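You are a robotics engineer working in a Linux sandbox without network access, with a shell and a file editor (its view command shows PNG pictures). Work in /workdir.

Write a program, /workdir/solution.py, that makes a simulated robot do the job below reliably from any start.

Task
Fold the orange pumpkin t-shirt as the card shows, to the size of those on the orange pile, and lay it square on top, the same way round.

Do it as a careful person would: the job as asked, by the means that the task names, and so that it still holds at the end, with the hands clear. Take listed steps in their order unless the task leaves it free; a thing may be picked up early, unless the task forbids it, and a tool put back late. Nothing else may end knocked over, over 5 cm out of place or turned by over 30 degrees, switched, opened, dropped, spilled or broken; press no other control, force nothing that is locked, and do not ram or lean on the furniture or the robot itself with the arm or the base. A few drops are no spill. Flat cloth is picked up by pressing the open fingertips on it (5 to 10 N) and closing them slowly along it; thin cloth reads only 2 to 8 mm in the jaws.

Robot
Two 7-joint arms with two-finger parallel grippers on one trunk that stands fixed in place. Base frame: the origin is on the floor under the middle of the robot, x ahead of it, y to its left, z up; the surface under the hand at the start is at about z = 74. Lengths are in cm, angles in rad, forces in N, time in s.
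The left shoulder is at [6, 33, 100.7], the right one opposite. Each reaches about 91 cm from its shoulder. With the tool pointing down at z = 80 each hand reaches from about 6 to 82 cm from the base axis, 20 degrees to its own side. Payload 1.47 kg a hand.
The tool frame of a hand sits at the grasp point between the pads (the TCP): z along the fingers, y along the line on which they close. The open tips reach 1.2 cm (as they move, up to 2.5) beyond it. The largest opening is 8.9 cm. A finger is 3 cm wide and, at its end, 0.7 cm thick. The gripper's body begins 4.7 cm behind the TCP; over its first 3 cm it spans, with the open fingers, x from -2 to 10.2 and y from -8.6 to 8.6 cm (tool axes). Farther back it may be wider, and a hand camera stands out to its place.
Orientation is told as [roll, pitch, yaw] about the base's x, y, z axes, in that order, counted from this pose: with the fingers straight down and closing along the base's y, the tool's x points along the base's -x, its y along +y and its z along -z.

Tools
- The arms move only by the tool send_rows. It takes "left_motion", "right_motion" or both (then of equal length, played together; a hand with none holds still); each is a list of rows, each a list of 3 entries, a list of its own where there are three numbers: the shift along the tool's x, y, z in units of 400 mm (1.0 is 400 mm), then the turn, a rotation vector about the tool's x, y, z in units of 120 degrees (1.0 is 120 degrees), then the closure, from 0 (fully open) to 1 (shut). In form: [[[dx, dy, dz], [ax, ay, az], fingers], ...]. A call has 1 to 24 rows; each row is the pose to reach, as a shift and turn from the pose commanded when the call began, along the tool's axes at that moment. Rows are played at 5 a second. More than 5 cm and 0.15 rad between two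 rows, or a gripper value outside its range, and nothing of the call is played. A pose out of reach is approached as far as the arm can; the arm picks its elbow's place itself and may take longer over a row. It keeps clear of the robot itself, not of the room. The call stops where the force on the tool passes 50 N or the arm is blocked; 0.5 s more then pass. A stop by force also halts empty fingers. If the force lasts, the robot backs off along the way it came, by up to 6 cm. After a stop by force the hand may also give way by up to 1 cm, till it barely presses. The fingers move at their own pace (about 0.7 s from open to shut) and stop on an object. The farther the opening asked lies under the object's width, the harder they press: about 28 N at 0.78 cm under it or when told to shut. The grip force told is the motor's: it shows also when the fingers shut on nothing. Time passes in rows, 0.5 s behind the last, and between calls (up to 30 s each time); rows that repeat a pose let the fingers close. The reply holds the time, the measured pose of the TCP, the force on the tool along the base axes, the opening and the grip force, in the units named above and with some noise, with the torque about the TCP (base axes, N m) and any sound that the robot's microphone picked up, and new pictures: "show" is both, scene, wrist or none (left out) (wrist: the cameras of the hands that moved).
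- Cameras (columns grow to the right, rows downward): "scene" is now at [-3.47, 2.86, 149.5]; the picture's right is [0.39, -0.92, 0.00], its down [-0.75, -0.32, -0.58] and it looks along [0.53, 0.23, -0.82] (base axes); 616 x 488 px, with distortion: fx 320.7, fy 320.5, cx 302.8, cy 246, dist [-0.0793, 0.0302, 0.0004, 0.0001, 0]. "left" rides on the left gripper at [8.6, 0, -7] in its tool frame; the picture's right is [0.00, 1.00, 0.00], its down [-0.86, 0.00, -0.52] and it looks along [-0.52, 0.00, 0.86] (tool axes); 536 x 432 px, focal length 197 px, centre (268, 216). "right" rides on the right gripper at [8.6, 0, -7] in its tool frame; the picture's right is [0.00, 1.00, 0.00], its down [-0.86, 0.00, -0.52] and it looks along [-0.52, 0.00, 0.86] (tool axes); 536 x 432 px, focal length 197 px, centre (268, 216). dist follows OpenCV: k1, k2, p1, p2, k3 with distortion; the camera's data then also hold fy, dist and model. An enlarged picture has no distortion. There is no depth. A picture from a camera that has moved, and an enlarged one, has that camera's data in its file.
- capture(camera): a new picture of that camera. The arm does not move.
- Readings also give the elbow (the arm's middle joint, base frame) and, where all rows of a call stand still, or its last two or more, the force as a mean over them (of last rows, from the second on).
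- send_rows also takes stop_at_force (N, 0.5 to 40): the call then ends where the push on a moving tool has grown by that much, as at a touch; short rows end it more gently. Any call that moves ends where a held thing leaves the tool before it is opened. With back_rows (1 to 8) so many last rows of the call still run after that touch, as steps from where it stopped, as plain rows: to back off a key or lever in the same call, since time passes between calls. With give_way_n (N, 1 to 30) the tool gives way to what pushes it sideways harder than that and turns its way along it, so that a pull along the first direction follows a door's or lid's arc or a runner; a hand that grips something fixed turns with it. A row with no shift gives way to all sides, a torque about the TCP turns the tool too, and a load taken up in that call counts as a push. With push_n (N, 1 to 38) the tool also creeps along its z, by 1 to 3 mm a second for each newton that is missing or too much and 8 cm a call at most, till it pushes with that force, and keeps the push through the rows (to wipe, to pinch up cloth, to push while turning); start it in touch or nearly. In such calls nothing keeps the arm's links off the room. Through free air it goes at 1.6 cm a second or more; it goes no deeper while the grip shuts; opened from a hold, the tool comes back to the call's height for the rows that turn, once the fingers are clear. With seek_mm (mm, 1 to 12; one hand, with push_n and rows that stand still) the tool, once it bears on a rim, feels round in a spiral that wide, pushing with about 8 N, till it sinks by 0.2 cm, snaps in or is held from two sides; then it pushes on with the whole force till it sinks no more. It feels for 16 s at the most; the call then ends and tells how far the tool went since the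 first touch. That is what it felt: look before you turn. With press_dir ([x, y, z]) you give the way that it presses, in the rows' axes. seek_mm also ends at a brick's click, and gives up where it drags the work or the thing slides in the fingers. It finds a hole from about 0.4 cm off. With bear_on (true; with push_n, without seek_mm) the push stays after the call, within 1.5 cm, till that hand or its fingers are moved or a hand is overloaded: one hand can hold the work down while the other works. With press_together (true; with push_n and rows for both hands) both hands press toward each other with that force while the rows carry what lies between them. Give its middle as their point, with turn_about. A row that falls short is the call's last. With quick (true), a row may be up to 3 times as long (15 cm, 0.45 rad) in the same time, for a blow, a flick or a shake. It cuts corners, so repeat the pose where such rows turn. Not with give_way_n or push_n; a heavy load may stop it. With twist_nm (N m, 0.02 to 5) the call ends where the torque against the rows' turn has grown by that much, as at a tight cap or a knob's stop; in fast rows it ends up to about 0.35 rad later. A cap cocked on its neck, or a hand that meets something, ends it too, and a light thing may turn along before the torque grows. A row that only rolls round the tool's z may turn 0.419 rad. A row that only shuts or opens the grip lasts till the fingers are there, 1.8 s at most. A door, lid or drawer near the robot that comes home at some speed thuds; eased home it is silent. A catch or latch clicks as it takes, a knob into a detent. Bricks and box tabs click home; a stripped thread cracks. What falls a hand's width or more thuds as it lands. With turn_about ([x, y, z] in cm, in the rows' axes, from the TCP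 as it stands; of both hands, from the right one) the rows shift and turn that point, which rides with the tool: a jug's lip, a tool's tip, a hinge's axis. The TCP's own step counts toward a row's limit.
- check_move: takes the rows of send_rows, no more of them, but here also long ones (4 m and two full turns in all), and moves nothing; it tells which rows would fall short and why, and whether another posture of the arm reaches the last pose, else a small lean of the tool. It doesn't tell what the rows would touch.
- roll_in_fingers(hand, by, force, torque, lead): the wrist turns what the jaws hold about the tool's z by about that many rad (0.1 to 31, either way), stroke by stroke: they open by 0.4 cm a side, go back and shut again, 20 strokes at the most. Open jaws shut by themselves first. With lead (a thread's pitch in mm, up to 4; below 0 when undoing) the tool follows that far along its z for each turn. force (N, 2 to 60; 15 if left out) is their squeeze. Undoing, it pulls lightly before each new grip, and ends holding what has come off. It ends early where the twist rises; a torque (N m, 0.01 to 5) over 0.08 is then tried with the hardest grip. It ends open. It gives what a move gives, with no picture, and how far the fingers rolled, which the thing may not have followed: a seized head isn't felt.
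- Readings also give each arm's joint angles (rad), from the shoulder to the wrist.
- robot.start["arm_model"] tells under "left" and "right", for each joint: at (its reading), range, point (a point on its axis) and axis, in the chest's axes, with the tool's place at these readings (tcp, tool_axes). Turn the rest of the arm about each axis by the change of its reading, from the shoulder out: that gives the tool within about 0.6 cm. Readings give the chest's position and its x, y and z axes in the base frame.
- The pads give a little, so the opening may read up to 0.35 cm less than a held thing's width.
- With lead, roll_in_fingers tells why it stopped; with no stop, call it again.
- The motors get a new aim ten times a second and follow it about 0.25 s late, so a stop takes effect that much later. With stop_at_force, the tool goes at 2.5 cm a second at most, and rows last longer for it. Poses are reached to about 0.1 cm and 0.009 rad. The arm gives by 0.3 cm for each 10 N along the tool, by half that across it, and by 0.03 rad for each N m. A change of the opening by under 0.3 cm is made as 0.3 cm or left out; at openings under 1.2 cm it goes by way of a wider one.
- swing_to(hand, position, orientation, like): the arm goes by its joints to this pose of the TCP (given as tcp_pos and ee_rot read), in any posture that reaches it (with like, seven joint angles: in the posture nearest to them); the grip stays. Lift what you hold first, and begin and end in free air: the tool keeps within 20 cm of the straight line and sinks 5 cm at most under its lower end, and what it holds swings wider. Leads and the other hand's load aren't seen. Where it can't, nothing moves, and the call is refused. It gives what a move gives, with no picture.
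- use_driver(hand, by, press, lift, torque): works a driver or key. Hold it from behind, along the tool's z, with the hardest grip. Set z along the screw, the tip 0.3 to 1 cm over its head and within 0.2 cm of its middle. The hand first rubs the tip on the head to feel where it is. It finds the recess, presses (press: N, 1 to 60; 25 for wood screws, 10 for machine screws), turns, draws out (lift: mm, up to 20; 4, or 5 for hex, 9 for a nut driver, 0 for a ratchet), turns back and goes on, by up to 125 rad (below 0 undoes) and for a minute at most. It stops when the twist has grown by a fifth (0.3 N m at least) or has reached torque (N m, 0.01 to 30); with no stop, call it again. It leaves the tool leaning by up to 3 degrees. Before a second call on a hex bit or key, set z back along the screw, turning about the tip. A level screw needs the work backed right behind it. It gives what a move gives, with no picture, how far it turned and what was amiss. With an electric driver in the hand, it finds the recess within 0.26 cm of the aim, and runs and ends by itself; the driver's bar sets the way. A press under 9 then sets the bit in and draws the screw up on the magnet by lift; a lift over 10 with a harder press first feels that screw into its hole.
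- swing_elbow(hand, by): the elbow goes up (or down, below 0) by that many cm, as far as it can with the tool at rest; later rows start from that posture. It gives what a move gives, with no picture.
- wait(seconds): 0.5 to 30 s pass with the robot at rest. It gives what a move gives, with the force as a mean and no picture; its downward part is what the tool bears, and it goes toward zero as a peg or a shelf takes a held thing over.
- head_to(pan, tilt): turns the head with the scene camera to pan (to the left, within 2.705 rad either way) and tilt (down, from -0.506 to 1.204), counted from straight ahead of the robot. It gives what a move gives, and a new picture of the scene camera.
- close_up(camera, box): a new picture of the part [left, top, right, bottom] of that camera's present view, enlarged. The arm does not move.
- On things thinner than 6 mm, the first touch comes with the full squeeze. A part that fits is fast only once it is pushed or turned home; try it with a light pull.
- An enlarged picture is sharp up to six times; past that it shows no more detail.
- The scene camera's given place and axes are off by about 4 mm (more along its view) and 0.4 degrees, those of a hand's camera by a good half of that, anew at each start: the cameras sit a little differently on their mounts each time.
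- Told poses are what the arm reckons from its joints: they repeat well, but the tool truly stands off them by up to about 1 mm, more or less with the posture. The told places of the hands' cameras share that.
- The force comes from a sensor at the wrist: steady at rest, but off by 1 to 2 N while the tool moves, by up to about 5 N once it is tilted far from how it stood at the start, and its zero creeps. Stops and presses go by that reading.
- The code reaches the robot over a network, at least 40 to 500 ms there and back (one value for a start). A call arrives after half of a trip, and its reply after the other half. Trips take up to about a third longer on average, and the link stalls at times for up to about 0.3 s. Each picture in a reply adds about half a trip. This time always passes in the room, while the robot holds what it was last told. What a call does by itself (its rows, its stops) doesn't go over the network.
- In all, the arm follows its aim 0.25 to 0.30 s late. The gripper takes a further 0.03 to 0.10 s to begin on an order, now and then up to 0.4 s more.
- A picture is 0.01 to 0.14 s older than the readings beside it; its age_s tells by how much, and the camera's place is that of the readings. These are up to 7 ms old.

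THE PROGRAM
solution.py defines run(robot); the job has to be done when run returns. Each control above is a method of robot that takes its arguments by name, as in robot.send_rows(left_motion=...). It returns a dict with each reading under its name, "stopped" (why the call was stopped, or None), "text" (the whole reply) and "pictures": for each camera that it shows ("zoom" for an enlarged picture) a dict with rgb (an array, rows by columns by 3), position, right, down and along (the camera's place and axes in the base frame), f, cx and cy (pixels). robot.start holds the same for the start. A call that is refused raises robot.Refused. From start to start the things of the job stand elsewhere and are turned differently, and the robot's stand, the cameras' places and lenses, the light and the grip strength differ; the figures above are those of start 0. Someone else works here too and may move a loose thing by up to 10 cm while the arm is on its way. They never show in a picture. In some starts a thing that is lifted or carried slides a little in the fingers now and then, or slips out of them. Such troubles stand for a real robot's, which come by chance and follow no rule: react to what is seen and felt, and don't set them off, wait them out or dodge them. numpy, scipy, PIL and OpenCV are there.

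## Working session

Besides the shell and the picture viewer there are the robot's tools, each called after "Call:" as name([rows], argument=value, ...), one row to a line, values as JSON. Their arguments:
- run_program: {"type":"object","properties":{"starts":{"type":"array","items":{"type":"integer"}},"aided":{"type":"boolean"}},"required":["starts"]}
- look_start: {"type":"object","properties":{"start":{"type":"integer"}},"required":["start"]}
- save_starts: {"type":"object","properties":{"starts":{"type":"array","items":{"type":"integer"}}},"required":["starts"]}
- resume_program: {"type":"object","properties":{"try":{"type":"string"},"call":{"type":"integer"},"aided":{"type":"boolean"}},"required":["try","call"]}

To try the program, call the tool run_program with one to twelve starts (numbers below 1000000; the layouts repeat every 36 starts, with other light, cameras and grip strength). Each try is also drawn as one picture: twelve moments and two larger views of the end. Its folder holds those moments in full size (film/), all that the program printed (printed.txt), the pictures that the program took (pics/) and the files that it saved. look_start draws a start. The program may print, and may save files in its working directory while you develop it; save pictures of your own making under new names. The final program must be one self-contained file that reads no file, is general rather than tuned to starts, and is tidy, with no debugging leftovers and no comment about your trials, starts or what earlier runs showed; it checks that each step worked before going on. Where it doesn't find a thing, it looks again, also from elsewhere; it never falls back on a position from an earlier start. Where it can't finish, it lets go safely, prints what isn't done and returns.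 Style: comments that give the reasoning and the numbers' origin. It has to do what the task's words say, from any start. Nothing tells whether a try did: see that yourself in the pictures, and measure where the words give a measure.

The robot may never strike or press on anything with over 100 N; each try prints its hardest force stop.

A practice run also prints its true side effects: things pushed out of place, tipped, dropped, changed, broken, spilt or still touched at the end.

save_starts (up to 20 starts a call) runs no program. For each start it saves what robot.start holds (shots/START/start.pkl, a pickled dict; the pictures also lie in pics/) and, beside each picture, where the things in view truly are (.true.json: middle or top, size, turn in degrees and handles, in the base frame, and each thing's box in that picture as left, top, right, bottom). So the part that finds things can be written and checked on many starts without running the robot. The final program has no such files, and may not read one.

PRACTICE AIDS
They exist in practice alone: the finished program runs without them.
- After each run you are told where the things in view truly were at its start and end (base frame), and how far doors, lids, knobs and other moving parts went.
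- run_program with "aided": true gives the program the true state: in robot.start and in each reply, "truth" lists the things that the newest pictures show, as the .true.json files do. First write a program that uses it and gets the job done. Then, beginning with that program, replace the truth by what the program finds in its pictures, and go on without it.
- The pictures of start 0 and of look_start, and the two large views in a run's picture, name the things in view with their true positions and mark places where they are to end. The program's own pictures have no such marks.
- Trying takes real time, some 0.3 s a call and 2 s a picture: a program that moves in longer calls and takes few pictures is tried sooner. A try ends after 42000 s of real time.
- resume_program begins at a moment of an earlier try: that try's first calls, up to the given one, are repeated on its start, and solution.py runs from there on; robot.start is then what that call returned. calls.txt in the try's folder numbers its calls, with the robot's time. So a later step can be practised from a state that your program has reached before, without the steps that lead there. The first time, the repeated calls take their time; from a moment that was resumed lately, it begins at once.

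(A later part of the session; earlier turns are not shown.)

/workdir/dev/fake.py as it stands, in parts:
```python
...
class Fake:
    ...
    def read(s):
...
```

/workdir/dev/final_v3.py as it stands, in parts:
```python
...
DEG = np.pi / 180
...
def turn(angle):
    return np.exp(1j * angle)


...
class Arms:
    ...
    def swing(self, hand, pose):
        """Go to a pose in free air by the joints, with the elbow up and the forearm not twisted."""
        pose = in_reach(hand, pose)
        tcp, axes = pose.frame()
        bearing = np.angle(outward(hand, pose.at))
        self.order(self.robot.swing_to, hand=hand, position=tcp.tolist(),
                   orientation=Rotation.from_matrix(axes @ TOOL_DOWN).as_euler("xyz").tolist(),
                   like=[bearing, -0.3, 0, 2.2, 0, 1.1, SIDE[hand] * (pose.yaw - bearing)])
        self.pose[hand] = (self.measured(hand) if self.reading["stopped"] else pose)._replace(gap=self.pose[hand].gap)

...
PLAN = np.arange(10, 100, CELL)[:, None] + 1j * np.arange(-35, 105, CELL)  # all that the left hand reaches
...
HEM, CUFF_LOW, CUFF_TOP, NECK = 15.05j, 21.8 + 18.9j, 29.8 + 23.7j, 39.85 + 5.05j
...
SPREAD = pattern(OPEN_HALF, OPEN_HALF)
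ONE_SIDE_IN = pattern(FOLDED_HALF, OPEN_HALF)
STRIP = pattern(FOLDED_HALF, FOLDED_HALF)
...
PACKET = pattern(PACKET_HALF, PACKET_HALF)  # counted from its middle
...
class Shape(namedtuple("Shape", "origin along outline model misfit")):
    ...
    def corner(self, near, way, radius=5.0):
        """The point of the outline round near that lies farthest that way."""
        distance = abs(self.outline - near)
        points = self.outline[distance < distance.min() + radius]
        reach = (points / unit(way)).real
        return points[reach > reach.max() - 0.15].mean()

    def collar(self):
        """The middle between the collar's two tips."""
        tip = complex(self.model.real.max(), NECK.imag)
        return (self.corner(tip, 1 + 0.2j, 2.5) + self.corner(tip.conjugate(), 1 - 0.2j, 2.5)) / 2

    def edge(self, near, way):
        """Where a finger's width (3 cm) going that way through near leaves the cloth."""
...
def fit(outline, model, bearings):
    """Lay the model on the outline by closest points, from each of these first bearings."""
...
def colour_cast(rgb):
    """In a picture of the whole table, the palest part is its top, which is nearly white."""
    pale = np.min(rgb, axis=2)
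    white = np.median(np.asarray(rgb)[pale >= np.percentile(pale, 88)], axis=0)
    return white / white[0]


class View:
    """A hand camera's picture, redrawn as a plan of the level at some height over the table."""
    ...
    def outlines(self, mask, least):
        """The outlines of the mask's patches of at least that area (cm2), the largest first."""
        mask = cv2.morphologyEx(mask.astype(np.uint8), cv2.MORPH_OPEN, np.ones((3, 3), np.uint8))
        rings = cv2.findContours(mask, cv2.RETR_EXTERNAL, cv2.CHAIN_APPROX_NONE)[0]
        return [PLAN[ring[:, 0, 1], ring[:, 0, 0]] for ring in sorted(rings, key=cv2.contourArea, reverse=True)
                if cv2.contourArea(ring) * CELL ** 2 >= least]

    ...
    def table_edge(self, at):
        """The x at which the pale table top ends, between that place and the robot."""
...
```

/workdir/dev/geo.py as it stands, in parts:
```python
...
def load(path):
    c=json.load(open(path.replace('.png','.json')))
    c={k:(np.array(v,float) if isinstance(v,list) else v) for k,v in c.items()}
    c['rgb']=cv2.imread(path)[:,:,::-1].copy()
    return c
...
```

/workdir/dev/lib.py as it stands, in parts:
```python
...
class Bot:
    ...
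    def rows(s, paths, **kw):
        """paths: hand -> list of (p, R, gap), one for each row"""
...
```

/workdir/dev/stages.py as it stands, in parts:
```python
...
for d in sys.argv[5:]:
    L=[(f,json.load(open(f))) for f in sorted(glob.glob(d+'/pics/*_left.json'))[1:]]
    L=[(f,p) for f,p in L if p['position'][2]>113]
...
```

View /tmp/b.png

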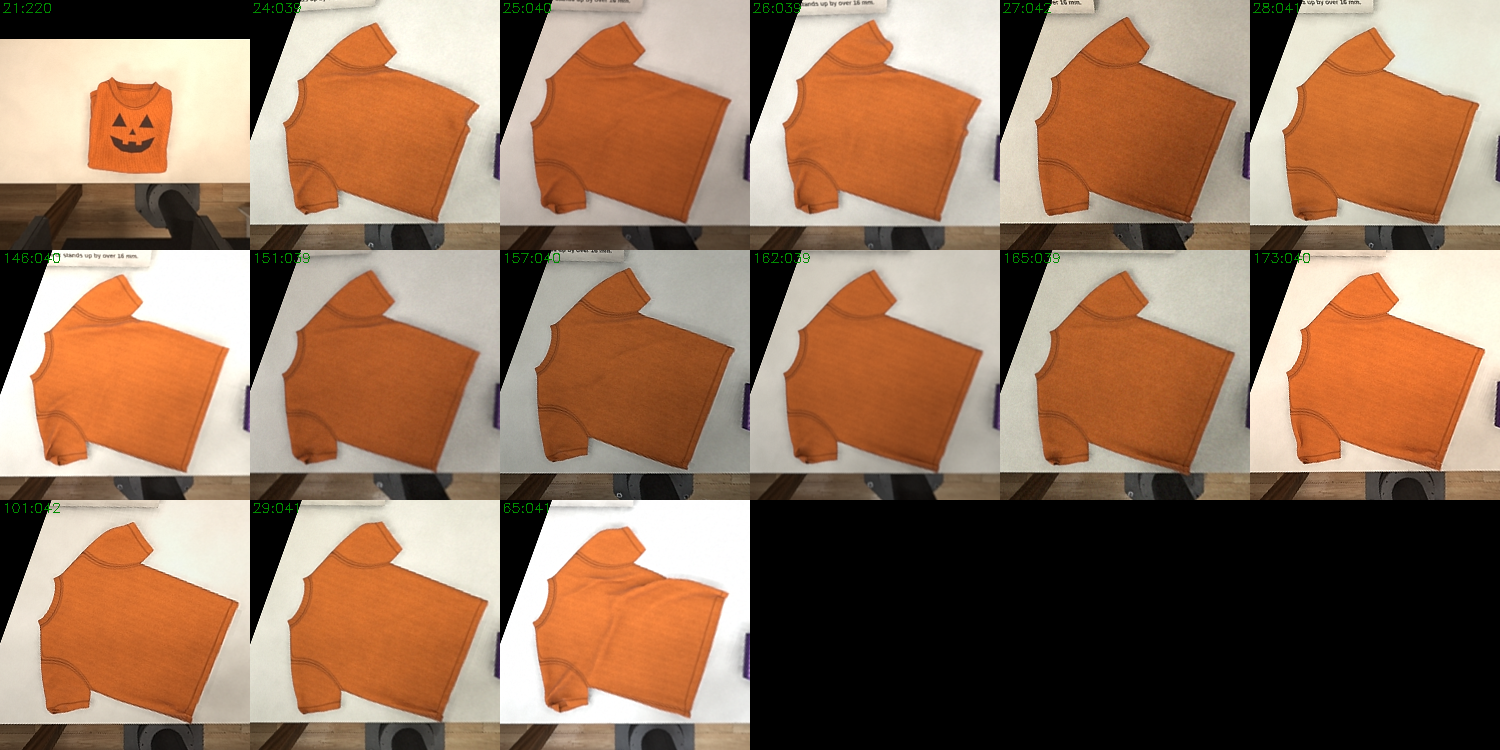

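```bash
cd /workdir; cat > dev/collar.py <<'E'
import sys,glob,json,types,cv2,numpy as np
M=types.ModuleType('m'); exec(open('/workdir/dev/final_v3.py').read(),M.__dict__); globals().update({k:v for k,v in M.__dict__.items() if k[0]!='_'})
def pic(f,p,cast): return dict({k:np.array(v) if isinstance(v,list) else v for k,v in p.items()},rgb=cv2.imread(f[:-4]+'png')[...,::-1]/cast)
R=[]
for d in sys.argv[1:]:
    L=[(f,json.load(open(f))) for f in sorted(glob.glob(d+'/pics/*_left.json'))[1:]]
    L=[(f,p) for f,p in L if p['position'][2]>113]
    cast=colour_cast(cv2.imread(L[0][0][:-4]+'png')[...,::-1]); edge=View(pic(*L[0],cast)).table_edge(55+30j); row=[]
    for i,m,h in ((3,SPREAD,.8),(5,ONE_SIDE_IN,.8),(6,STRIP,.8),(-1,PACKET,5.5)):
        p=pic(*L[i],cast); v=View(p,h); c=complex(*p['position'][:2])
        o=min(v.outlines(v.orange&(PLAN.real>edge),200),key=lambda o:abs(o.mean()-c))
        s=fit(o,m,[1 if m is PACKET else turn(80*DEG)]); k=s.collar()
        if m is SPREAD: row+=[abs(s.corner(CUFF_TOP,1j)-k),abs(s.corner(CUFF_TOP.conjugate(),-1j)-k)]
        elif m is ONE_SIDE_IN: row+=[(s.edge(k.real-7+8.4j,1j)-k).imag,abs(s.corner(CUFF_TOP.conjugate(),-1j)-k)]
        else: row+=[abs((s.edge(k.real-7+8.4*w,w)-k).imag) for w in (1j,-1j)]
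    row+=[k.imag]; R.append(row); print(d[5:].ljust(13),' '.join('%5.1f'%x for x in row))
print('mean'.ljust(13),' '.join('%5.1f'%x for x in np.mean(R,0))); print('sd'.ljust(13),' '.join('%5.1f'%x for x in np.std(R,0)))
E
echo "               cuffL cuffR | foldL cuffR | stripL stripR | finalL finalR collar"; python3 dev/collar.py runs/046_* runs/047_start2[4-8] runs/048_* runs/049_*
```

```text
               cuffL cuffR | foldL cuffR | stripL stripR | finalL finalR collar
046_start109   24.4  25.2   7.5  25.2   7.3   7.9   8.6   7.6  -0.5
046_start21    23.9  25.0   7.7  24.7   7.9   7.7   8.0   8.1  -0.0
046_start56    23.3  25.0   7.7  24.7   7.7   8.2   8.1   8.6   0.1
046_start57    24.2  25.2   7.3  25.1   7.2   8.1   9.4   7.4  -0.7
046_start59    23.6  24.9   7.9  25.0   8.2   8.0   8.1   9.0   0.3
046_start74    24.5  25.1   7.8  24.9   7.9   7.6   7.5   8.6   0.4
047_start24    24.1  25.0   7.8  24.9   7.9   7.4   7.9   8.1   0.0
047_start25    24.1  25.0   8.2  25.1   7.9   7.8   7.9   8.8   0.4
047_start26    23.9  25.1   7.5  25.0   7.6   7.4   8.0   8.0  -0.1
047_start27    24.7  25.3   7.8  25.2   8.0   8.6   8.7   8.5  -0.0
047_start28    23.5  25.2   7.0  25.0   7.1   7.9   8.8   7.3  -0.7
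048_start101   24.3  24.9   7.5  24.9   8.0   7.6   7.8   8.9   0.4
048_start29    24.4  24.8   7.4  25.1   7.5   7.7   8.2   8.1  -0.1
048_start65    23.7  24.6   8.9  24.8   8.8   8.0   8.1   8.9   0.3
049_start146   23.8  25.1   8.8  24.7   9.0   6.9   7.0  10.1   1.3
049_start151   23.6  24.9   7.8  24.5   8.5   7.6   7.5   9.4   0.8
049_start157   24.3  25.3   8.0  25.0   8.0   7.8   7.9   8.8   0.3
049_start162   23.7  25.0   7.6  24.8   7.8   7.8   8.1   8.1  -0.0
049_start165   23.7  25.1   7.6  24.9   7.8   7.7   8.1   8.2   0.1
049_start173   24.1  24.8   8.0  24.8   8.2   7.6   7.6   8.8   0.5
mean           24.0  25.0   7.8  24.9   7.9   7.8   8.1   8.5   0.1
sd              0.4   0.2   0.4   0.2   0.5   0.3   0.5   0.7   0.5
```

```bash
cd /workdir; cmp solution.py dev/final_v3.py && echo same
```

```text
same
```

Call:
run_program(starts=[30,31,32,33,34,35])

```text
start 30: the program ran to its end; ended at 348 s after 176 calls; force stops 0; side effects: none; picture: runs/051_start30/film.png
truly, at the start (base frame, cm): orange pumpkin t-shirt middle [49.8, 28.9, 74.2], its own corners (two of the hem, then the upper outer ends) [[28.3, 42.6, 74.2], [30.3, 12.6, 74.2], [61.4, 6.6, 74.3], [58.3, 52.6, 74.3]], the middle of its top edge [67.8, 30.1, 74.2], 100% lying open; folded pumpkin t-shirt middle [44.7, 66.2, 77.0], turned -86.0 degrees; fudge bar middle [39.5, -12.5, 75.1], turned -4.0 degrees; folded pumpkin t-shirt middle [44.3, 65.5, 75.0], turned -89.0 degrees; orange treat box left inner wall middle [40.0, -24.2, 74.1], turned to 0.0 degrees (shut 90.0, open 0.0)
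truly, at the end (base frame, cm): orange pumpkin t-shirt middle [44.0, 66.0, 79.3], its own corners (two of the hem, then the upper outer ends) [[52.8, 69.1, 78.6], [52.3, 63.1, 78.7], [46.1, 71.1, 80.0], [45.1, 63.1, 79.6]], the middle of its top edge [54.6, 66.2, 78.2], 27% lying open; orange treat box left front ear middle [32.4, -30.3, 74.1], turned to -0.0 degrees (shut 90.0, open 0.0); orange treat box left wall top middle [40.0, -26.9, 74.1], turned to 0.0 degrees (shut 90.0, open 0.0); orange treat box left outer wall middle [40.0, -29.7, 74.1], turned to -0.0 degrees (shut 90.0, open 0.0); orange treat box left inner wall middle [40.0, -24.2, 74.1], turned to 0.0 degrees (shut 90.0, open 0.0); orange treat box left back ear middle [47.6, -30.3, 74.1], turned to 0.0 degrees (shut 90.0, open 0.0); fudge bar middle [39.5, -12.5, 75.1], turned -4.0 degrees; orange treat box front wall middle [32.3, -41.0, 74.1], turned to 0.0 degrees (shut 90.0, open 0.0); orange treat box middle [40.0, -41.0, 74.1], turned -90.0 degrees; orange treat box back wall middle [47.7, -41.0, 74.1], turned to -0.0 degrees (shut 90.0, open 0.0); folded pumpkin t-shirt middle [45.1, 66.1, 77.0], turned -87.0 degrees; orange treat box left lid wing middle [55.4, -31.6, 74.1], turned to 0.0 degrees (shut 90.0, open 0.0); folded pumpkin t-shirt middle [44.6, 65.5, 75.0], turned -89.0 degrees; orange treat box lid middle [55.2, -41.0, 74.1], turned to -0.0 degrees (shut 90.0, open 0.0); orange treat box right front ear middle [32.4, -51.8, 74.1], turned to -0.0 degrees (shut 90.0, open 0.0); orange treat box right outer wall middle [40.0, -52.3, 74.1], turned to -0.0 degrees (shut 90.0, open 0.0)
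truly, parts that move: orange treat box left inner wall turns from 90 (shut) to 0 (open) degrees: 0 at the start, 0 to 0 on the way, 0 at the end; orange treat box left wall top turns from 90 (shut) to 0 (open) degrees: 0 at the start, 0 to 0 on the way, 0 at the end; orange treat box left outer wall turns from 90 (shut) to 0 (open) degrees: -0 at the start, -0 to -0 on the way, -0 at the end; orange treat box left front ear turns from 90 (shut) to 0 (open) degrees: -0 at the start, -0 to -0 on the way, -0 at the end; orange treat box left back ear turns from 90 (shut) to 0 (open) degrees: 0 at the start, 0 to 0 on the way, 0 at the end; orange treat box left lid wing turns from 90 (shut) to 0 (open) degrees: 0 at the start, 0 to 0 on the way, 0 at the end; orange treat box front wall turns from 90 (shut) to 0 (open) degrees: 0 at the start, 0 to 0 on the way, 0 at the end; orange treat box back wall turns from 90 (shut) to 0 (open) degrees: -0 at the start, -0 to -0 on the way, -0 at the end
The stack measures 16.4 x 20.0 cm; its edges are within 1.0 cm of the pile's.

start 31: the program ran to its end; ended at 410 s after 176 calls; force stops 0; side effects: none; picture: runs/051_start31/film.png
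truly, at the start (base frame, cm): orange pumpkin t-shirt middle [58.1, 33.5, 74.2], its own corners (two of the hem, then the upper outer ends) [[36.6, 47.1, 74.2], [38.7, 17.0, 74.2], [69.8, 11.3, 74.3], [66.5, 57.2, 74.3]], the middle of its top edge [76.1, 34.8, 74.2], 100% lying open; fudge bar middle [49.5, -7.5, 75.1], turned -4.0 degrees; orange treat box left inner wall middle [50.0, -19.2, 74.1], turned to 0.0 degrees (shut 90.0, open 0.0); orange treat box left wall top middle [50.0, -21.9, 74.1], turned to 0.0 degrees (shut 90.0, open 0.0); orange treat box left outer wall middle [50.0, -24.7, 74.1], turned to -0.0 degrees (shut 90.0, open 0.0); orange treat box left front ear middle [42.4, -25.3, 74.1], turned to -0.0 degrees (shut 90.0, open 0.0); orange treat box left back ear middle [57.6, -25.3, 74.1], turned to 0.0 degrees (shut 90.0, open 0.0); orange treat box left lid wing middle [65.4, -26.6, 74.1], turned to 0.0 degrees (shut 90.0, open 0.0)
truly, at the end (base frame, cm): orange pumpkin t-shirt middle [59.1, 72.1, 79.3], its own corners (two of the hem, then the upper outer ends) [[67.4, 75.8, 78.3], [67.0, 68.7, 79.0], [64.9, 73.6, 79.7], [58.9, 68.3, 79.7]], the middle of its top edge [69.3, 72.7, 78.2], 28% lying open; orange treat box left front ear middle [42.4, -25.3, 74.1], turned to -0.0 degrees (shut 90.0, open 0.0); orange treat box front wall middle [42.3, -36.0, 74.1], turned to 0.0 degrees (shut 90.0, open 0.0); orange treat box left outer wall middle [50.0, -24.7, 74.1], turned to -0.0 degrees (shut 90.0, open 0.0); orange treat box left wall top middle [50.0, -21.9, 74.1], turned to 0.0 degrees (shut 90.0, open 0.0); orange treat box left inner wall middle [50.0, -19.2, 74.1], turned to 0.0 degrees (shut 90.0, open 0.0); orange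 treat box middle [50.0, -36.0, 74.1], turned -90.0 degrees; folded pumpkin t-shirt middle [60.1, 72.0, 77.0], turned -90.0 degrees; orange treat box right front ear middle [42.4, -46.8, 74.1], turned to -0.0 degrees (shut 90.0, open 0.0); orange treat box left back ear middle [57.6, -25.3, 74.1], turned to 0.0 degrees (shut 90.0, open 0.0); folded pumpkin t-shirt middle [59.6, 71.5, 75.0], turned -93.0 degrees; fudge bar middle [49.5, -7.5, 75.1], turned -4.0 degrees; orange treat box back wall middle [57.7, -36.0, 74.1], turned to -0.0 degrees (shut 90.0, open 0.0); orange treat box right outer wall middle [50.0, -47.3, 74.1], turned to -0.0 degrees (shut 90.0, open 0.0); orange treat box right wall top middle [50.0, -50.1, 74.1], turned to 0.0 degrees (shut 90.0, open 0.0); orange treat box right inner wall middle [50.0, -52.8, 74.1], turned to 0.0 degrees (shut 90.0, open 0.0)
truly, parts that move: orange treat box left inner wall turns from 90 (shut) to 0 (open) degrees: 0 at the start, 0 to 0 on the way, 0 at the end; orange treat box left wall top turns from 90 (shut) to 0 (open) degrees: 0 at the start, 0 to 0 on the way, 0 at the end; orange treat box left outer wall turns from 90 (shut) to 0 (open) degrees: -0 at the start, -0 to -0 on the way, -0 at the end; orange treat box left front ear turns from 90 (shut) to 0 (open) degrees: -0 at the start, -0 to -0 on the way, -0 at the end; orange treat box left back ear turns from 90 (shut) to 0 (open) degrees: 0 at the start, 0 to 0 on the way, 0 at the end; orange treat box left lid wing turns from 90 (shut) to 0 (open) degrees: 0 at the start, 0 to 0 on the way, 0 at the end; orange treat box front wall turns from 90 (shut) to 0 (open) degrees: 0 at the start, 0 to 0 on the way, 0 at the end; orange treat box back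 wall turns from 90 (shut) to 0 (open) degrees: -0 at the start, -0 to -0 on the way, -0 at the end
The stack measures 17.1 x 19.4 cm; its edges are within 0.8 cm of the pile's.

start 32: the program ran to its end; ended at 356 s after 179 calls; force stops 0; side effects: none; picture: runs/051_start32/film.png
truly, at the start (base frame, cm): orange pumpkin t-shirt middle [52.0, 32.7, 74.2], its own corners (two of the hem, then the upper outer ends) [[30.3, 46.1, 74.2], [32.8, 16.1, 74.2], [63.9, 10.6, 74.3], [60.2, 56.5, 74.3]], the middle of its top edge [69.9, 34.2, 74.2], 100% lying open; fudge bar middle [44.5, -7.5, 75.1], turned -4.0 degrees; folded pumpkin t-shirt middle [52.6, 72.4, 77.0], turned -89.0 degrees; folded pumpkin t-shirt middle [52.2, 71.6, 75.0], turned -92.0 degrees; orange treat box left inner wall middle [45.0, -19.2, 74.1], turned to 0.0 degrees (shut 90.0, open 0.0); orange treat box left wall top middle [45.0, -21.9, 74.1], turned to 0.0 degrees (shut 90.0, open 0.0); orange treat box left outer wall middle [45.0, -24.7, 74.1], turned to -0.0 degrees (shut 90.0, open 0.0); orange treat box left back ear middle [52.6, -25.3, 74.1], turned to 0.0 degrees (shut 90.0, open 0.0); orange treat box left front ear middle [37.4, -25.3, 74.1], turned to -0.0 degrees (shut 90.0, open 0.0)
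truly, at the end (base frame, cm): orange pumpkin t-shirt middle [51.7, 71.7, 79.2], its own corners (two of the hem, then the upper outer ends) [[59.8, 75.5, 78.9], [59.4, 68.0, 78.2], [57.3, 76.5, 79.7], [53.0, 67.2, 79.6]], the middle of its top edge [62.4, 71.5, 78.2], 27% lying open; orange treat box left front ear middle [37.4, -25.3, 74.1], turned to -0.0 degrees (shut 90.0, open 0.0); orange treat box front wall middle [37.3, -36.0, 74.1], turned to 0.0 degrees (shut 90.0, open 0.0); orange treat box left outer wall middle [45.0, -24.7, 74.1], turned to -0.0 degrees (shut 90.0, open 0.0); orange treat box left wall top middle [45.0, -21.9, 74.1], turned to 0.0 degrees (shut 90.0, open 0.0); orange treat box left inner wall middle [45.0, -19.2, 74.1], turned to 0.0 degrees (shut 90.0, open 0.0); orange treat box middle [45.0, -36.0, 74.1], turned -90.0 degrees; orange treat box left back ear middle [52.6, -25.3, 74.1], turned to 0.0 degrees (shut 90.0, open 0.0); orange treat box right front ear middle [37.4, -46.8, 74.1], turned to -0.0 degrees (shut 90.0, open 0.0); orange treat box back wall middle [52.7, -36.0, 74.1], turned to -0.0 degrees (shut 90.0, open 0.0); folded pumpkin t-shirt middle [52.6, 72.4, 77.0], turned -86.0 degrees; fudge bar middle [44.5, -7.5, 75.1], turned -4.0 degrees; orange treat box right outer wall middle [45.0, -47.3, 74.1], turned to -0.0 degrees (shut 90.0, open 0.0); folded pumpkin t-shirt middle [52.1, 71.9, 75.0], turned -88.0 degrees; orange treat box right wall top middle [45.0, -50.1, 74.1], turned to 0.0 degrees (shut 90.0, open 0.0); orange treat box left lid wing middle [60.4, -26.6, 74.1], turned to 0.0 degrees (shut 90.0, open 0.0)
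truly, parts that move: orange treat box left inner wall turns from 90 (shut) to 0 (open) degrees: 0 at the start, 0 to 0 on the way, 0 at the end; orange treat box left wall top turns from 90 (shut) to 0 (open) degrees: 0 at the start, 0 to 0 on the way, 0 at the end; orange treat box left outer wall turns from 90 (shut) to 0 (open) degrees: -0 at the start, -0 to -0 on the way, -0 at the end; orange treat box left back ear turns from 90 (shut) to 0 (open) degrees: 0 at the start, 0 to 0 on the way, 0 at the end; orange treat box left front ear turns from 90 (shut) to 0 (open) degrees: -0 at the start, -0 to -0 on the way, -0 at the end; orange treat box left lid wing turns from 90 (shut) to 0 (open) degrees: 0 at the start, 0 to 0 on the way, 0 at the end; orange treat box back wall turns from 90 (shut) to 0 (open) degrees: -0 at the start, -0 to -0 on the way, -0 at the end; orange treat box front wall turns from 90 (shut) to 0 (open) degrees: 0 at the start, 0 to 0 on the way, 0 at the end
The stack measures 17.4 x 20.0 cm; its edges are within 1.1 cm of the pile's.

start 33: the program ran to its end; ended at 368 s after 180 calls; force stops 0; side effects: none; picture: runs/051_start33/film.png
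truly, at the start (base frame, cm): orange pumpkin t-shirt middle [58.4, 34.0, 74.2], its own corners (two of the hem, then the upper outer ends) [[38.1, 49.3, 74.2], [37.7, 19.2, 74.2], [68.2, 10.9, 74.3], [68.7, 56.9, 74.3]], the middle of its top edge [76.4, 33.8, 74.2], 100% lying open; fudge bar middle [49.5, -7.5, 75.1], turned -4.0 degrees; orange treat box left inner wall middle [50.0, -19.2, 74.1], turned to 0.0 degrees (shut 90.0, open 0.0); orange treat box left wall top middle [50.0, -21.9, 74.1], turned to 0.0 degrees (shut 90.0, open 0.0); orange treat box left outer wall middle [50.0, -24.7, 74.1], turned to -0.0 degrees (shut 90.0, open 0.0); orange treat box left front ear middle [42.4, -25.3, 74.1], turned to -0.0 degrees (shut 90.0, open 0.0); orange treat box left back ear middle [57.6, -25.3, 74.1], turned to 0.0 degrees (shut 90.0, open 0.0); folded pumpkin t-shirt middle [50.7, 70.8, 77.0], turned -94.0 degrees; folded pumpkin t-shirt middle [50.0, 70.2, 75.0], turned -97.0 degrees; orange treat box left lid wing middle [65.4, -26.6, 74.1], turned to 0.0 degrees (shut 90.0, open 0.0)
truly, at the end (base frame, cm): orange pumpkin t-shirt middle [50.3, 70.8, 79.2], its own corners (two of the hem, then the upper outer ends) [[58.5, 74.8, 78.9], [57.1, 66.0, 78.8], [57.0, 73.8, 79.9], [51.8, 66.7, 78.9]], the middle of its top edge [60.8, 71.4, 78.1], 29% lying open; orange treat box left front ear middle [42.4, -25.3, 74.1], turned to -0.0 degrees (shut 90.0, open 0.0); orange treat box front wall middle [42.3, -36.0, 74.1], turned to 0.0 degrees (shut 90.0, open 0.0); orange treat box left outer wall middle [50.0, -24.7, 74.1], turned to -0.0 degrees (shut 90.0, open 0.0); orange treat box left wall top middle [50.0, -21.9, 74.1], turned to 0.0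 degrees (shut 90.0, open 0.0); orange treat box left inner wall middle [50.0, -19.2, 74.1], turned to 0.0 degrees (shut 90.0, open 0.0); orange treat box middle [50.0, -36.0, 74.1], turned -90.0 degrees; folded pumpkin t-shirt middle [50.8, 70.8, 77.0], turned -95.0 degrees; orange treat box right front ear middle [42.4, -46.8, 74.1], turned to -0.0 degrees (shut 90.0, open 0.0); orange treat box left back ear middle [57.6, -25.3, 74.1], turned to 0.0 degrees (shut 90.0, open 0.0); folded pumpkin t-shirt middle [50.1, 70.2, 75.0], turned -98.0 degrees; fudge bar middle [49.5, -7.5, 75.1], turned -4.0 degrees; orange treat box back wall middle [57.7, -36.0, 74.1], turned to -0.0 degrees (shut 90.0, open 0.0); orange treat box right outer wall middle [50.0, -47.3, 74.1], turned to -0.0 degrees (shut 90.0, open 0.0); orange treat box right wall top middle [50.0, -50.1, 74.1], turned to 0.0 degrees (shut 90.0, open 0.0); orange treat box right inner wall middle [50.0, -52.8, 74.1], turned to 0.0 degrees (shut 90.0, open 0.0)
truly, parts that move: orange treat box left inner wall turns from 90 (shut) to 0 (open) degrees: 0 at the start, 0 to 0 on the way, 0 at the end; orange treat box left wall top turns from 90 (shut) to 0 (open) degrees: 0 at the start, 0 to 0 on the way, 0 at the end; orange treat box left outer wall turns from 90 (shut) to 0 (open) degrees: -0 at the start, -0 to -0 on the way, -0 at the end; orange treat box left front ear turns from 90 (shut) to 0 (open) degrees: -0 at the start, -0 to -0 on the way, -0 at the end; orange treat box left back ear turns from 90 (shut) to 0 (open) degrees: 0 at the start, 0 to 0 on the way, 0 at the end; orange treat box left lid wing turns from 90 (shut) to 0 (open) degrees: 0 at the start, 0 to 0 on the way, 0 at the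 end; orange treat box front wall turns from 90 (shut) to 0 (open) degrees: 0 at the start, 0 to 0 on the way, 0 at the end; orange treat box back wall turns from 90 (shut) to 0 (open) degrees: -0 at the start, -0 to -0 on the way, -0 at the end
The stack measures 17.4 x 20.3 cm; its edges are within 1.6 cm of the pile's.

start 34: the program ran to its end; ended at 347 s after 176 calls; force stops 0; side effects: none; picture: runs/051_start34/film.png
truly, at the start (base frame, cm): orange pumpkin t-shirt middle [58.4, 27.1, 74.2], its own corners (two of the hem, then the upper outer ends) [[36.1, 39.4, 74.2], [40.0, 9.6, 74.2], [71.4, 5.6, 74.3], [65.4, 51.3, 74.3]], the middle of its top edge [76.2, 29.5, 74.2], 100% lying open; fudge bar middle [49.5, -12.5, 75.1], turned -4.0 degrees; folded pumpkin t-shirt middle [55.6, 67.6, 77.0], turned -89.0 degrees; folded pumpkin t-shirt middle [55.2, 66.9, 75.0], turned -91.0 degrees; orange treat box left inner wall middle [50.0, -24.2, 74.1], turned to 0.0 degrees (shut 90.0, open 0.0); orange treat box left wall top middle [50.0, -26.9, 74.1], turned to 0.0 degrees (shut 90.0, open 0.0)
truly, at the end (base frame, cm): orange pumpkin t-shirt middle [54.8, 67.2, 79.2], its own corners (two of the hem, then the upper outer ends) [[63.8, 69.2, 78.6], [60.9, 64.9, 79.2], [59.6, 70.9, 80.0], [56.6, 63.4, 79.2]], the middle of its top edge [65.0, 67.2, 78.2], 27% lying open; orange treat box left front ear middle [42.4, -30.3, 74.1], turned to -0.0 degrees (shut 90.0, open 0.0); orange treat box left wall top middle [50.0, -26.9, 74.1], turned to 0.0 degrees (shut 90.0, open 0.0); orange treat box left outer wall middle [50.0, -29.7, 74.1], turned to -0.0 degrees (shut 90.0, open 0.0); orange treat box left inner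 wall middle [50.0, -24.2, 74.1], turned to 0.0 degrees (shut 90.0, open 0.0); orange treat box front wall middle [42.3, -41.0, 74.1], turned to 0.0 degrees (shut 90.0, open 0.0); fudge bar middle [49.5, -12.5, 75.1], turned -4.0 degrees; folded pumpkin t-shirt middle [55.4, 67.6, 77.0], turned -90.0 degrees; orange treat box middle [50.0, -41.0, 74.1], turned -90.0 degrees; orange treat box left back ear middle [57.6, -30.3, 74.1], turned to 0.0 degrees (shut 90.0, open 0.0); folded pumpkin t-shirt middle [54.9, 67.0, 75.0], turned -93.0 degrees; orange treat box right front ear middle [42.4, -51.8, 74.1], turned to -0.0 degrees (shut 90.0, open 0.0); orange treat box back wall middle [57.7, -41.0, 74.1], turned to -0.0 degrees (shut 90.0, open 0.0); orange treat box right outer wall middle [50.0, -52.3, 74.1], turned to -0.0 degrees (shut 90.0, open 0.0); orange treat box left lid wing middle [65.4, -31.6, 74.1], turned to 0.0 degrees (shut 90.0, open 0.0); orange treat box right wall top middle [50.0, -55.1, 74.1], turned to 0.0 degrees (shut 90.0, open 0.0)
truly, parts that move: orange treat box left inner wall turns from 90 (shut) to 0 (open) degrees: 0 at the start, 0 to 0 on the way, 0 at the end; orange treat box left wall top turns from 90 (shut) to 0 (open) degrees: 0 at the start, 0 to 0 on the way, 0 at the end; orange treat box left outer wall turns from 90 (shut) to 0 (open) degrees: -0 at the start, -0 to -0 on the way, -0 at the end; orange treat box left front ear turns from 90 (shut) to 0 (open) degrees: -0 at the start, -0 to -0 on the way, -0 at the end; orange treat box left back ear turns from 90 (shut) to 0 (open) degrees: 0 at the start, 0 to 0 on the way, 0 at the end; orange treat box left lid wing turns from 90 (shut) to 0 (open) degrees: 0 at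 the start, 0 to 0 on the way, 0 at the end; orange treat box front wall turns from 90 (shut) to 0 (open) degrees: 0 at the start, 0 to 0 on the way, 0 at the end; orange treat box right front ear turns from 90 (shut) to 0 (open) degrees: -0 at the start, -0 to -0 on the way, -0 at the end
The stack measures 16.6 x 19.6 cm; its edges are within 1.2 cm of the pile's.

start 35: the program ran to its end; ended at 376 s after 175 calls; force stops 0; side effects: none; picture: runs/051_start35/film.png
truly, at the start (base frame, cm): orange pumpkin t-shirt middle [58.5, 34.8, 74.2], its own corners (two of the hem, then the upper outer ends) [[37.2, 48.7, 74.2], [38.9, 18.6, 74.2], [69.9, 12.4, 74.3], [67.2, 58.4, 74.3]], the middle of its top edge [76.5, 35.8, 74.2], 100% lying open; fudge bar middle [49.5, -7.5, 75.1], turned -4.0 degrees; folded pumpkin t-shirt middle [51.1, 70.1, 77.0], turned -76.0 degrees; folded pumpkin t-shirt middle [50.7, 69.6, 75.0], turned -79.0 degrees; orange treat box left inner wall middle [50.0, -19.2, 74.1], turned to 0.0 degrees (shut 90.0, open 0.0); orange treat box left wall top middle [50.0, -21.9, 74.1], turned to 0.0 degrees (shut 90.0, open 0.0); orange treat box left outer wall middle [50.0, -24.7, 74.1], turned to -0.0 degrees (shut 90.0, open 0.0); orange treat box left front ear middle [42.4, -25.3, 74.1], turned to -0.0 degrees (shut 90.0, open 0.0); orange treat box left back ear middle [57.6, -25.3, 74.1], turned to 0.0 degrees (shut 90.0, open 0.0)
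truly, at the end (base frame, cm): orange pumpkin t-shirt middle [50.6, 69.5, 79.1], its own corners (two of the hem, then the upper outer ends) [[57.8, 76.8, 78.5], [59.7, 68.2, 78.7], [56.0, 73.5, 79.6], [54.8, 66.1, 79.2]], the middle of its top edge [60.4, 71.1, 78.2], 28% lying open; orange treat box left front ear middle [42.4, -25.3, 74.1], turned to -0.0 degrees (shut 90.0, open 0.0); orange treat box front wall middle [42.3, -36.0, 74.1], turned to 0.0 degrees (shut 90.0, open 0.0); orange treat box left outer wall middle [50.0, -24.7, 74.1], turned to -0.0 degrees (shut 90.0, open 0.0); orange treat box left wall top middle [50.0, -21.9, 74.1], turned to 0.0 degrees (shut 90.0, open 0.0); orange treat box left inner wall middle [50.0, -19.2, 74.1], turned to 0.0 degrees (shut 90.0, open 0.0); orange treat box middle [50.0, -36.0, 74.1], turned -90.0 degrees; folded pumpkin t-shirt middle [51.0, 70.0, 77.0], turned -76.0 degrees; orange treat box right front ear middle [42.4, -46.8, 74.1], turned to -0.0 degrees (shut 90.0, open 0.0); orange treat box left back ear middle [57.6, -25.3, 74.1], turned to 0.0 degrees (shut 90.0, open 0.0); folded pumpkin t-shirt middle [50.6, 69.6, 75.0], turned -79.0 degrees; fudge bar middle [49.5, -7.5, 75.1], turned -4.0 degrees; orange treat box back wall middle [57.7, -36.0, 74.1], turned to -0.0 degrees (shut 90.0, open 0.0); orange treat box right outer wall middle [50.0, -47.3, 74.1], turned to -0.0 degrees (shut 90.0, open 0.0); orange treat box right wall top middle [50.0, -50.1, 74.1], turned to 0.0 degrees (shut 90.0, open 0.0); orange treat box right inner wall middle [50.0, -52.8, 74.1], turned to 0.0 degrees (shut 90.0, open 0.0)
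truly, parts that move: orange treat box left inner wall turns from 90 (shut) to 0 (open) degrees: 0 at the start, 0 to 0 on the way, 0 at the end; orange treat box left wall top turns from 90 (shut) to 0 (open) degrees: 0 at the start, 0 to 0 on the way, 0 at the end; orange treat box left outer wall turns from 90 (shut) to 0 (open) degrees: -0 at the start, -0 to -0 on the way, -0 at the end; orange treat box left front ear turns from 90 (shut) to 0 (open) degrees: -0 at the start, -0 to -0 on the way, -0 at the end; orange treat box left back ear turns from 90 (shut) to 0 (open) degrees: 0 at the start, 0 to 0 on the way, 0 at the end; orange treat box front wall turns from 90 (shut) to 0 (open) degrees: 0 at the start, 0 to 0 on the way, 0 at the end; orange treat box left lid wing turns from 90 (shut) to 0 (open) degrees: 0 at the start, 0 to 0 on the way, 0 at the end; orange treat box back wall turns from 90 (shut) to 0 (open) degrees: -0 at the start, -0 to -0 on the way, -0 at the end
The stack measures 17.2 x 19.3 cm; its edges are within 0.8 cm of the pile's.
```

```bash
cd /workdir; python3 dev/stages.py /tmp/b.png -1 14 380 runs/051_*; echo "               cuffL cuffR | foldL cuffR | stripL stripR | finalL finalR collar"; python3 dev/collar.py runs/051_*
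```

```text
               cuffL cuffR | foldL cuffR | stripL stripR | finalL finalR collar
051_start30    24.0  25.2   7.9  25.1   8.0   7.4   8.1   8.1  -0.0
051_start31    24.1  24.6   8.4  24.8   8.9   7.1   7.6   9.6   0.8
051_start32    24.3  25.2   7.9  25.0   7.9   7.9   8.9   8.5  -0.1
051_start33    24.5  25.2   8.1  25.0   8.8   7.5   7.5   9.8   1.1
051_start34    24.2  24.9   7.9  25.0   7.8   8.5   8.2   8.5   0.1
051_start35    23.8  24.6   7.7  24.8   7.9   7.9   8.7   8.2  -0.3
mean           24.2  24.9   8.0  25.0   8.2   7.7   8.2   8.8   0.3
sd              0.2   0.3   0.2   0.1   0.5   0.4   0.5   0.7   0.5
```

View /tmp/b.png

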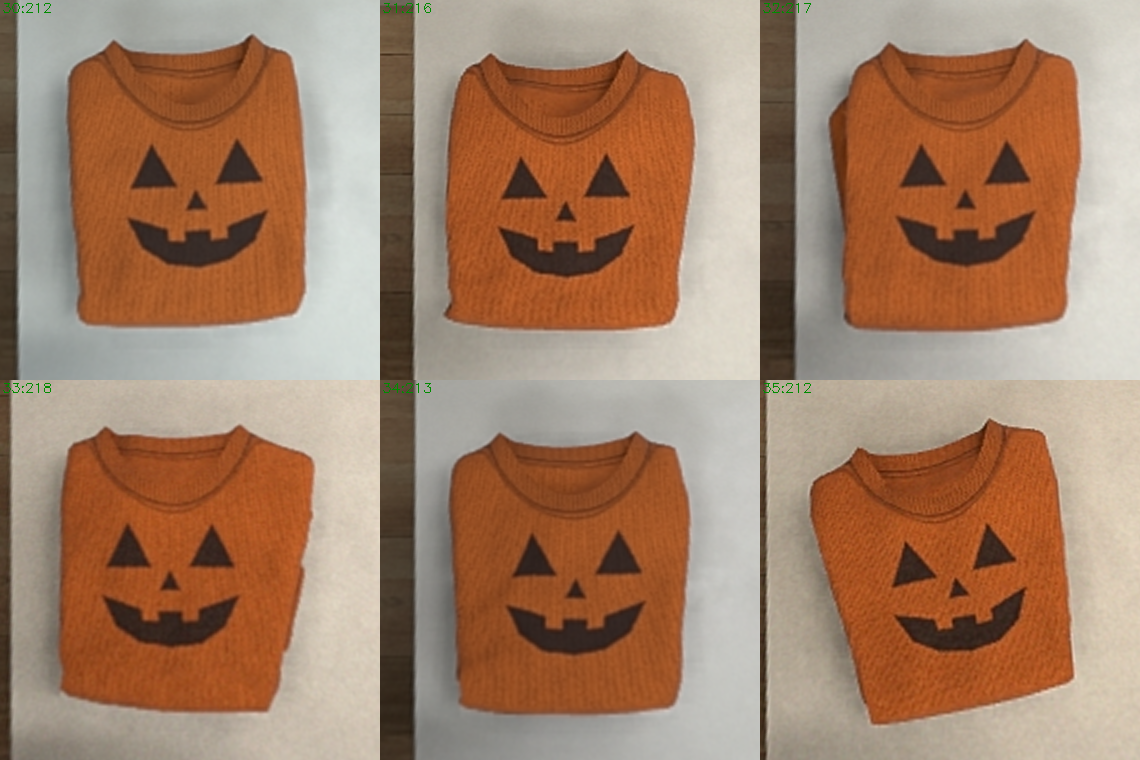

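View /workdir/runs/051_start33/film.png

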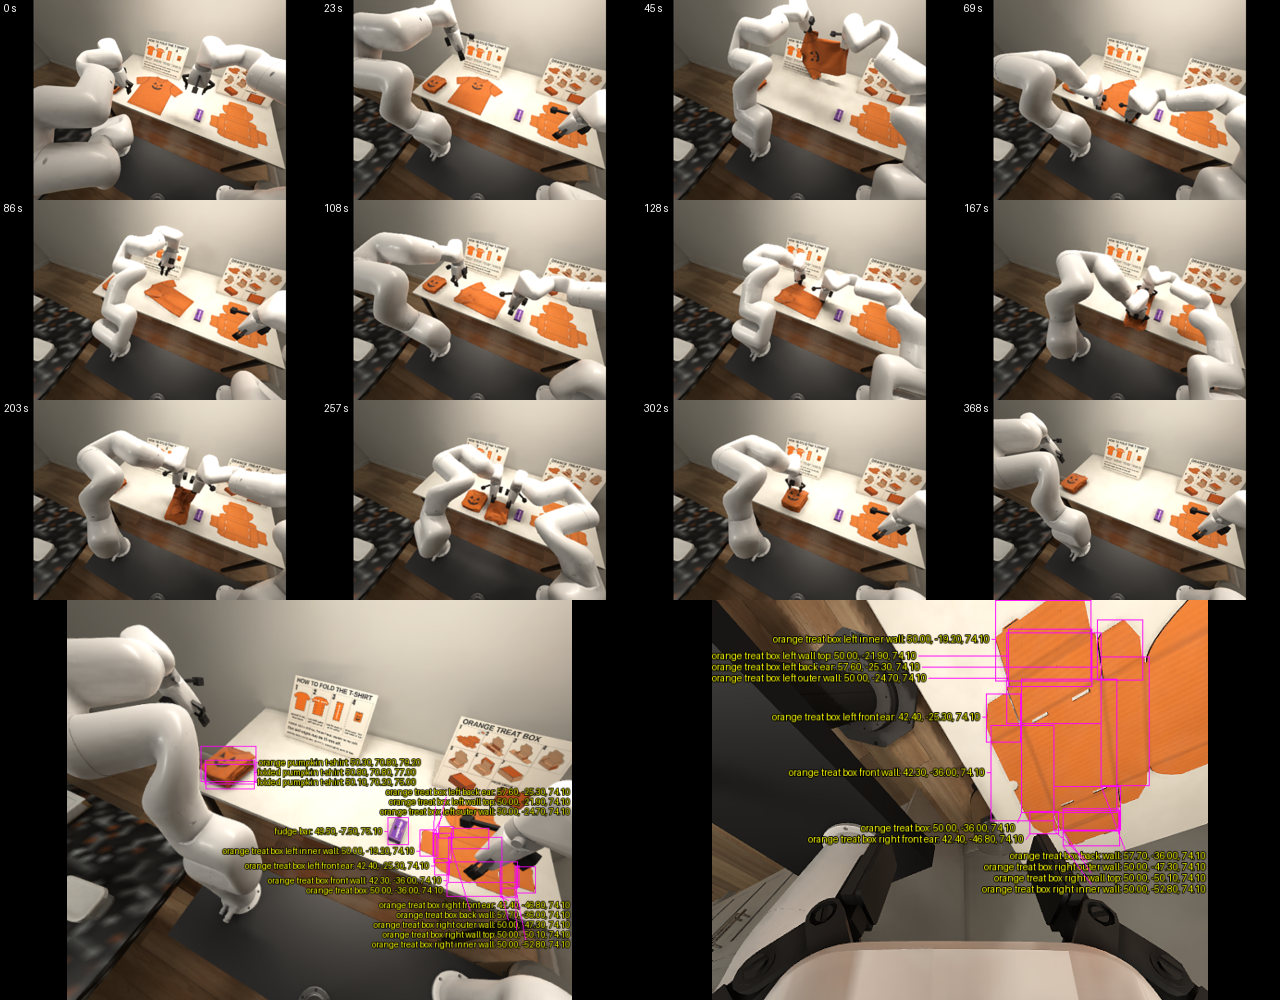

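```bash
cd /workdir; cat > dev/over.py <<'E'
import sys,glob,json,cv2,numpy as np
T={'051_start30':(45.1+66.1j,-87),'051_start31':(60.1+72j,-90),'051_start32':(52.6+72.4j,-86),'051_start33':(50.8+70.8j,-95),'051_start34':(55.4+67.6j,-90),'051_start35':(51+70j,-76),
'049_start146':(44.9+64.9j,-92),'049_start151':(46.3+68.9j,-88),'049_start157':(52.1+65.3j,-98),'049_start162':(48.9+65.8j,-83),'049_start165':(54.4+71.1j,-85),'049_start173':(58.2+65.5j,-95)}
k,N=15,390; rows=[]
for d in sys.argv[1:]:
    L=[(f,json.load(open(f))) for f in sorted(glob.glob('runs/'+d+'/pics/*_left.json'))[1:]]
    L=[(f,p) for f,p in L if 113<p['position'][2]<116][1:]; row=[]
    for n,(f,p) in enumerate(L[:3]+L[-1:]):
        c,a=(T[d][0],np.exp(1j*np.radians(T[d][1]+90))) if n==3 else (complex(*L[0][1]['position'][:2]),1)
        g=c+a*((N/2-np.arange(N))[:,None]+1j*(N/2-np.arange(N)))/k
        r=np.dstack([g.real,g.imag,np.full(g.shape,78 if n==0 else 79)])-p['position']; z=r@p['along']
        im=cv2.remap(cv2.imread(f[:-4]+'png'),(p['cx']-.5+p['f']*(r@p['right'])/z).astype(np.float32),(p['cy']-.5+p['f']*(r@p['down'])/z).astype(np.float32),cv2.INTER_CUBIC)
        for u in np.arange(-9.9,10,1.98):
            for v in(-8.25,8.25): cv2.circle(im,(int(N/2-v*k),int(N/2-u*k)),1,(255,0,0),-1)
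        cv2.putText(im,d[4:]+':'+f.split('/')[-1][:3],(2,12),0,.45,(0,140,0),1); row.append(im)
    rows.append(np.hstack(row))
cv2.imwrite('/tmp/b.png',np.vstack(rows))
E
python3 dev/over.py 051_start32 051_start33 049_start146
```

```text
(no output)
```

View /tmp/b.png

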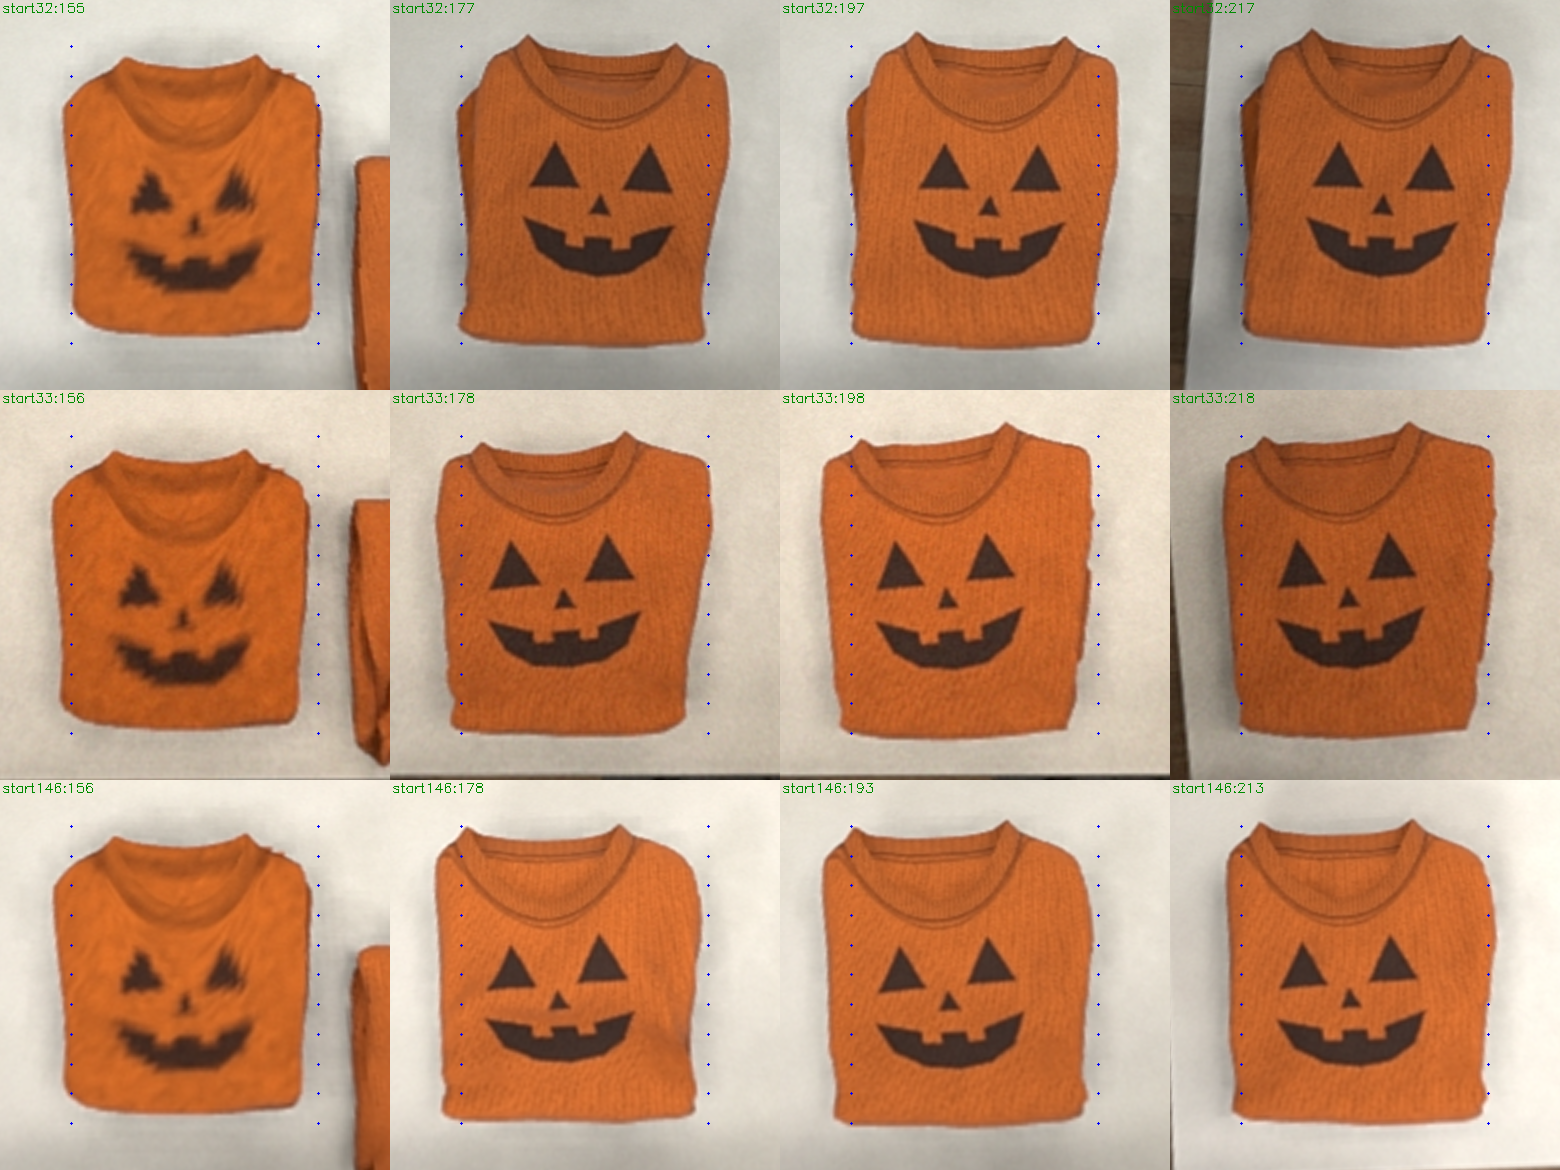

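```bash
cd /workdir; cmp solution.py runs/051_start35/solution.py && cmp solution.py runs/049_start146/solution.py && echo "identical to the tested file"; python3 -m py_compile solution.py && echo compiles; grep -nE "^(import|from) " solution.py; grep -ciE "truth|open\(|imwrite|pickle|debug|trial|start [0-9]" solution.py; cat runs/049_*/printed.txt runs/051_*/printed.txt
```

```text
identical to the tested file
compiles
12:from collections import namedtuple
13:from contextlib import suppress
14:from functools import partial
16:import cv2
17:import numpy as np
18:from scipy.spatial import cKDTree
19:from scipy.spatial.transform import Rotation
0
The stack measures 17.2 x 19.4 cm; its edges are within 0.6 cm of the pile's.
The stack measures 17.2 x 19.6 cm; its edges are within 1.0 cm of the pile's.
The stack measures 16.8 x 20.2 cm; its edges are within 1.2 cm of the pile's.
The stack measures 16.4 x 19.5 cm; its edges are within 0.8 cm of the pile's.
The stack measures 16.4 x 19.4 cm; its edges are within 0.9 cm of the pile's.
The stack measures 16.8 x 19.4 cm; its edges are within 0.8 cm of the pile's.
The stack measures 16.4 x 20.0 cm; its edges are within 1.0 cm of the pile's.
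The stack measures 17.1 x 19.4 cm; its edges are within 0.8 cm of the pile's.
The stack measures 17.4 x 20.0 cm; its edges are within 1.1 cm of the pile's.
The stack measures 17.4 x 20.3 cm; its edges are within 1.6 cm of the pile's.
The stack measures 16.6 x 19.6 cm; its edges are within 1.2 cm of the pile's.
The stack measures 17.2 x 19.3 cm; its edges are within 0.8 cm of the pile's.
```

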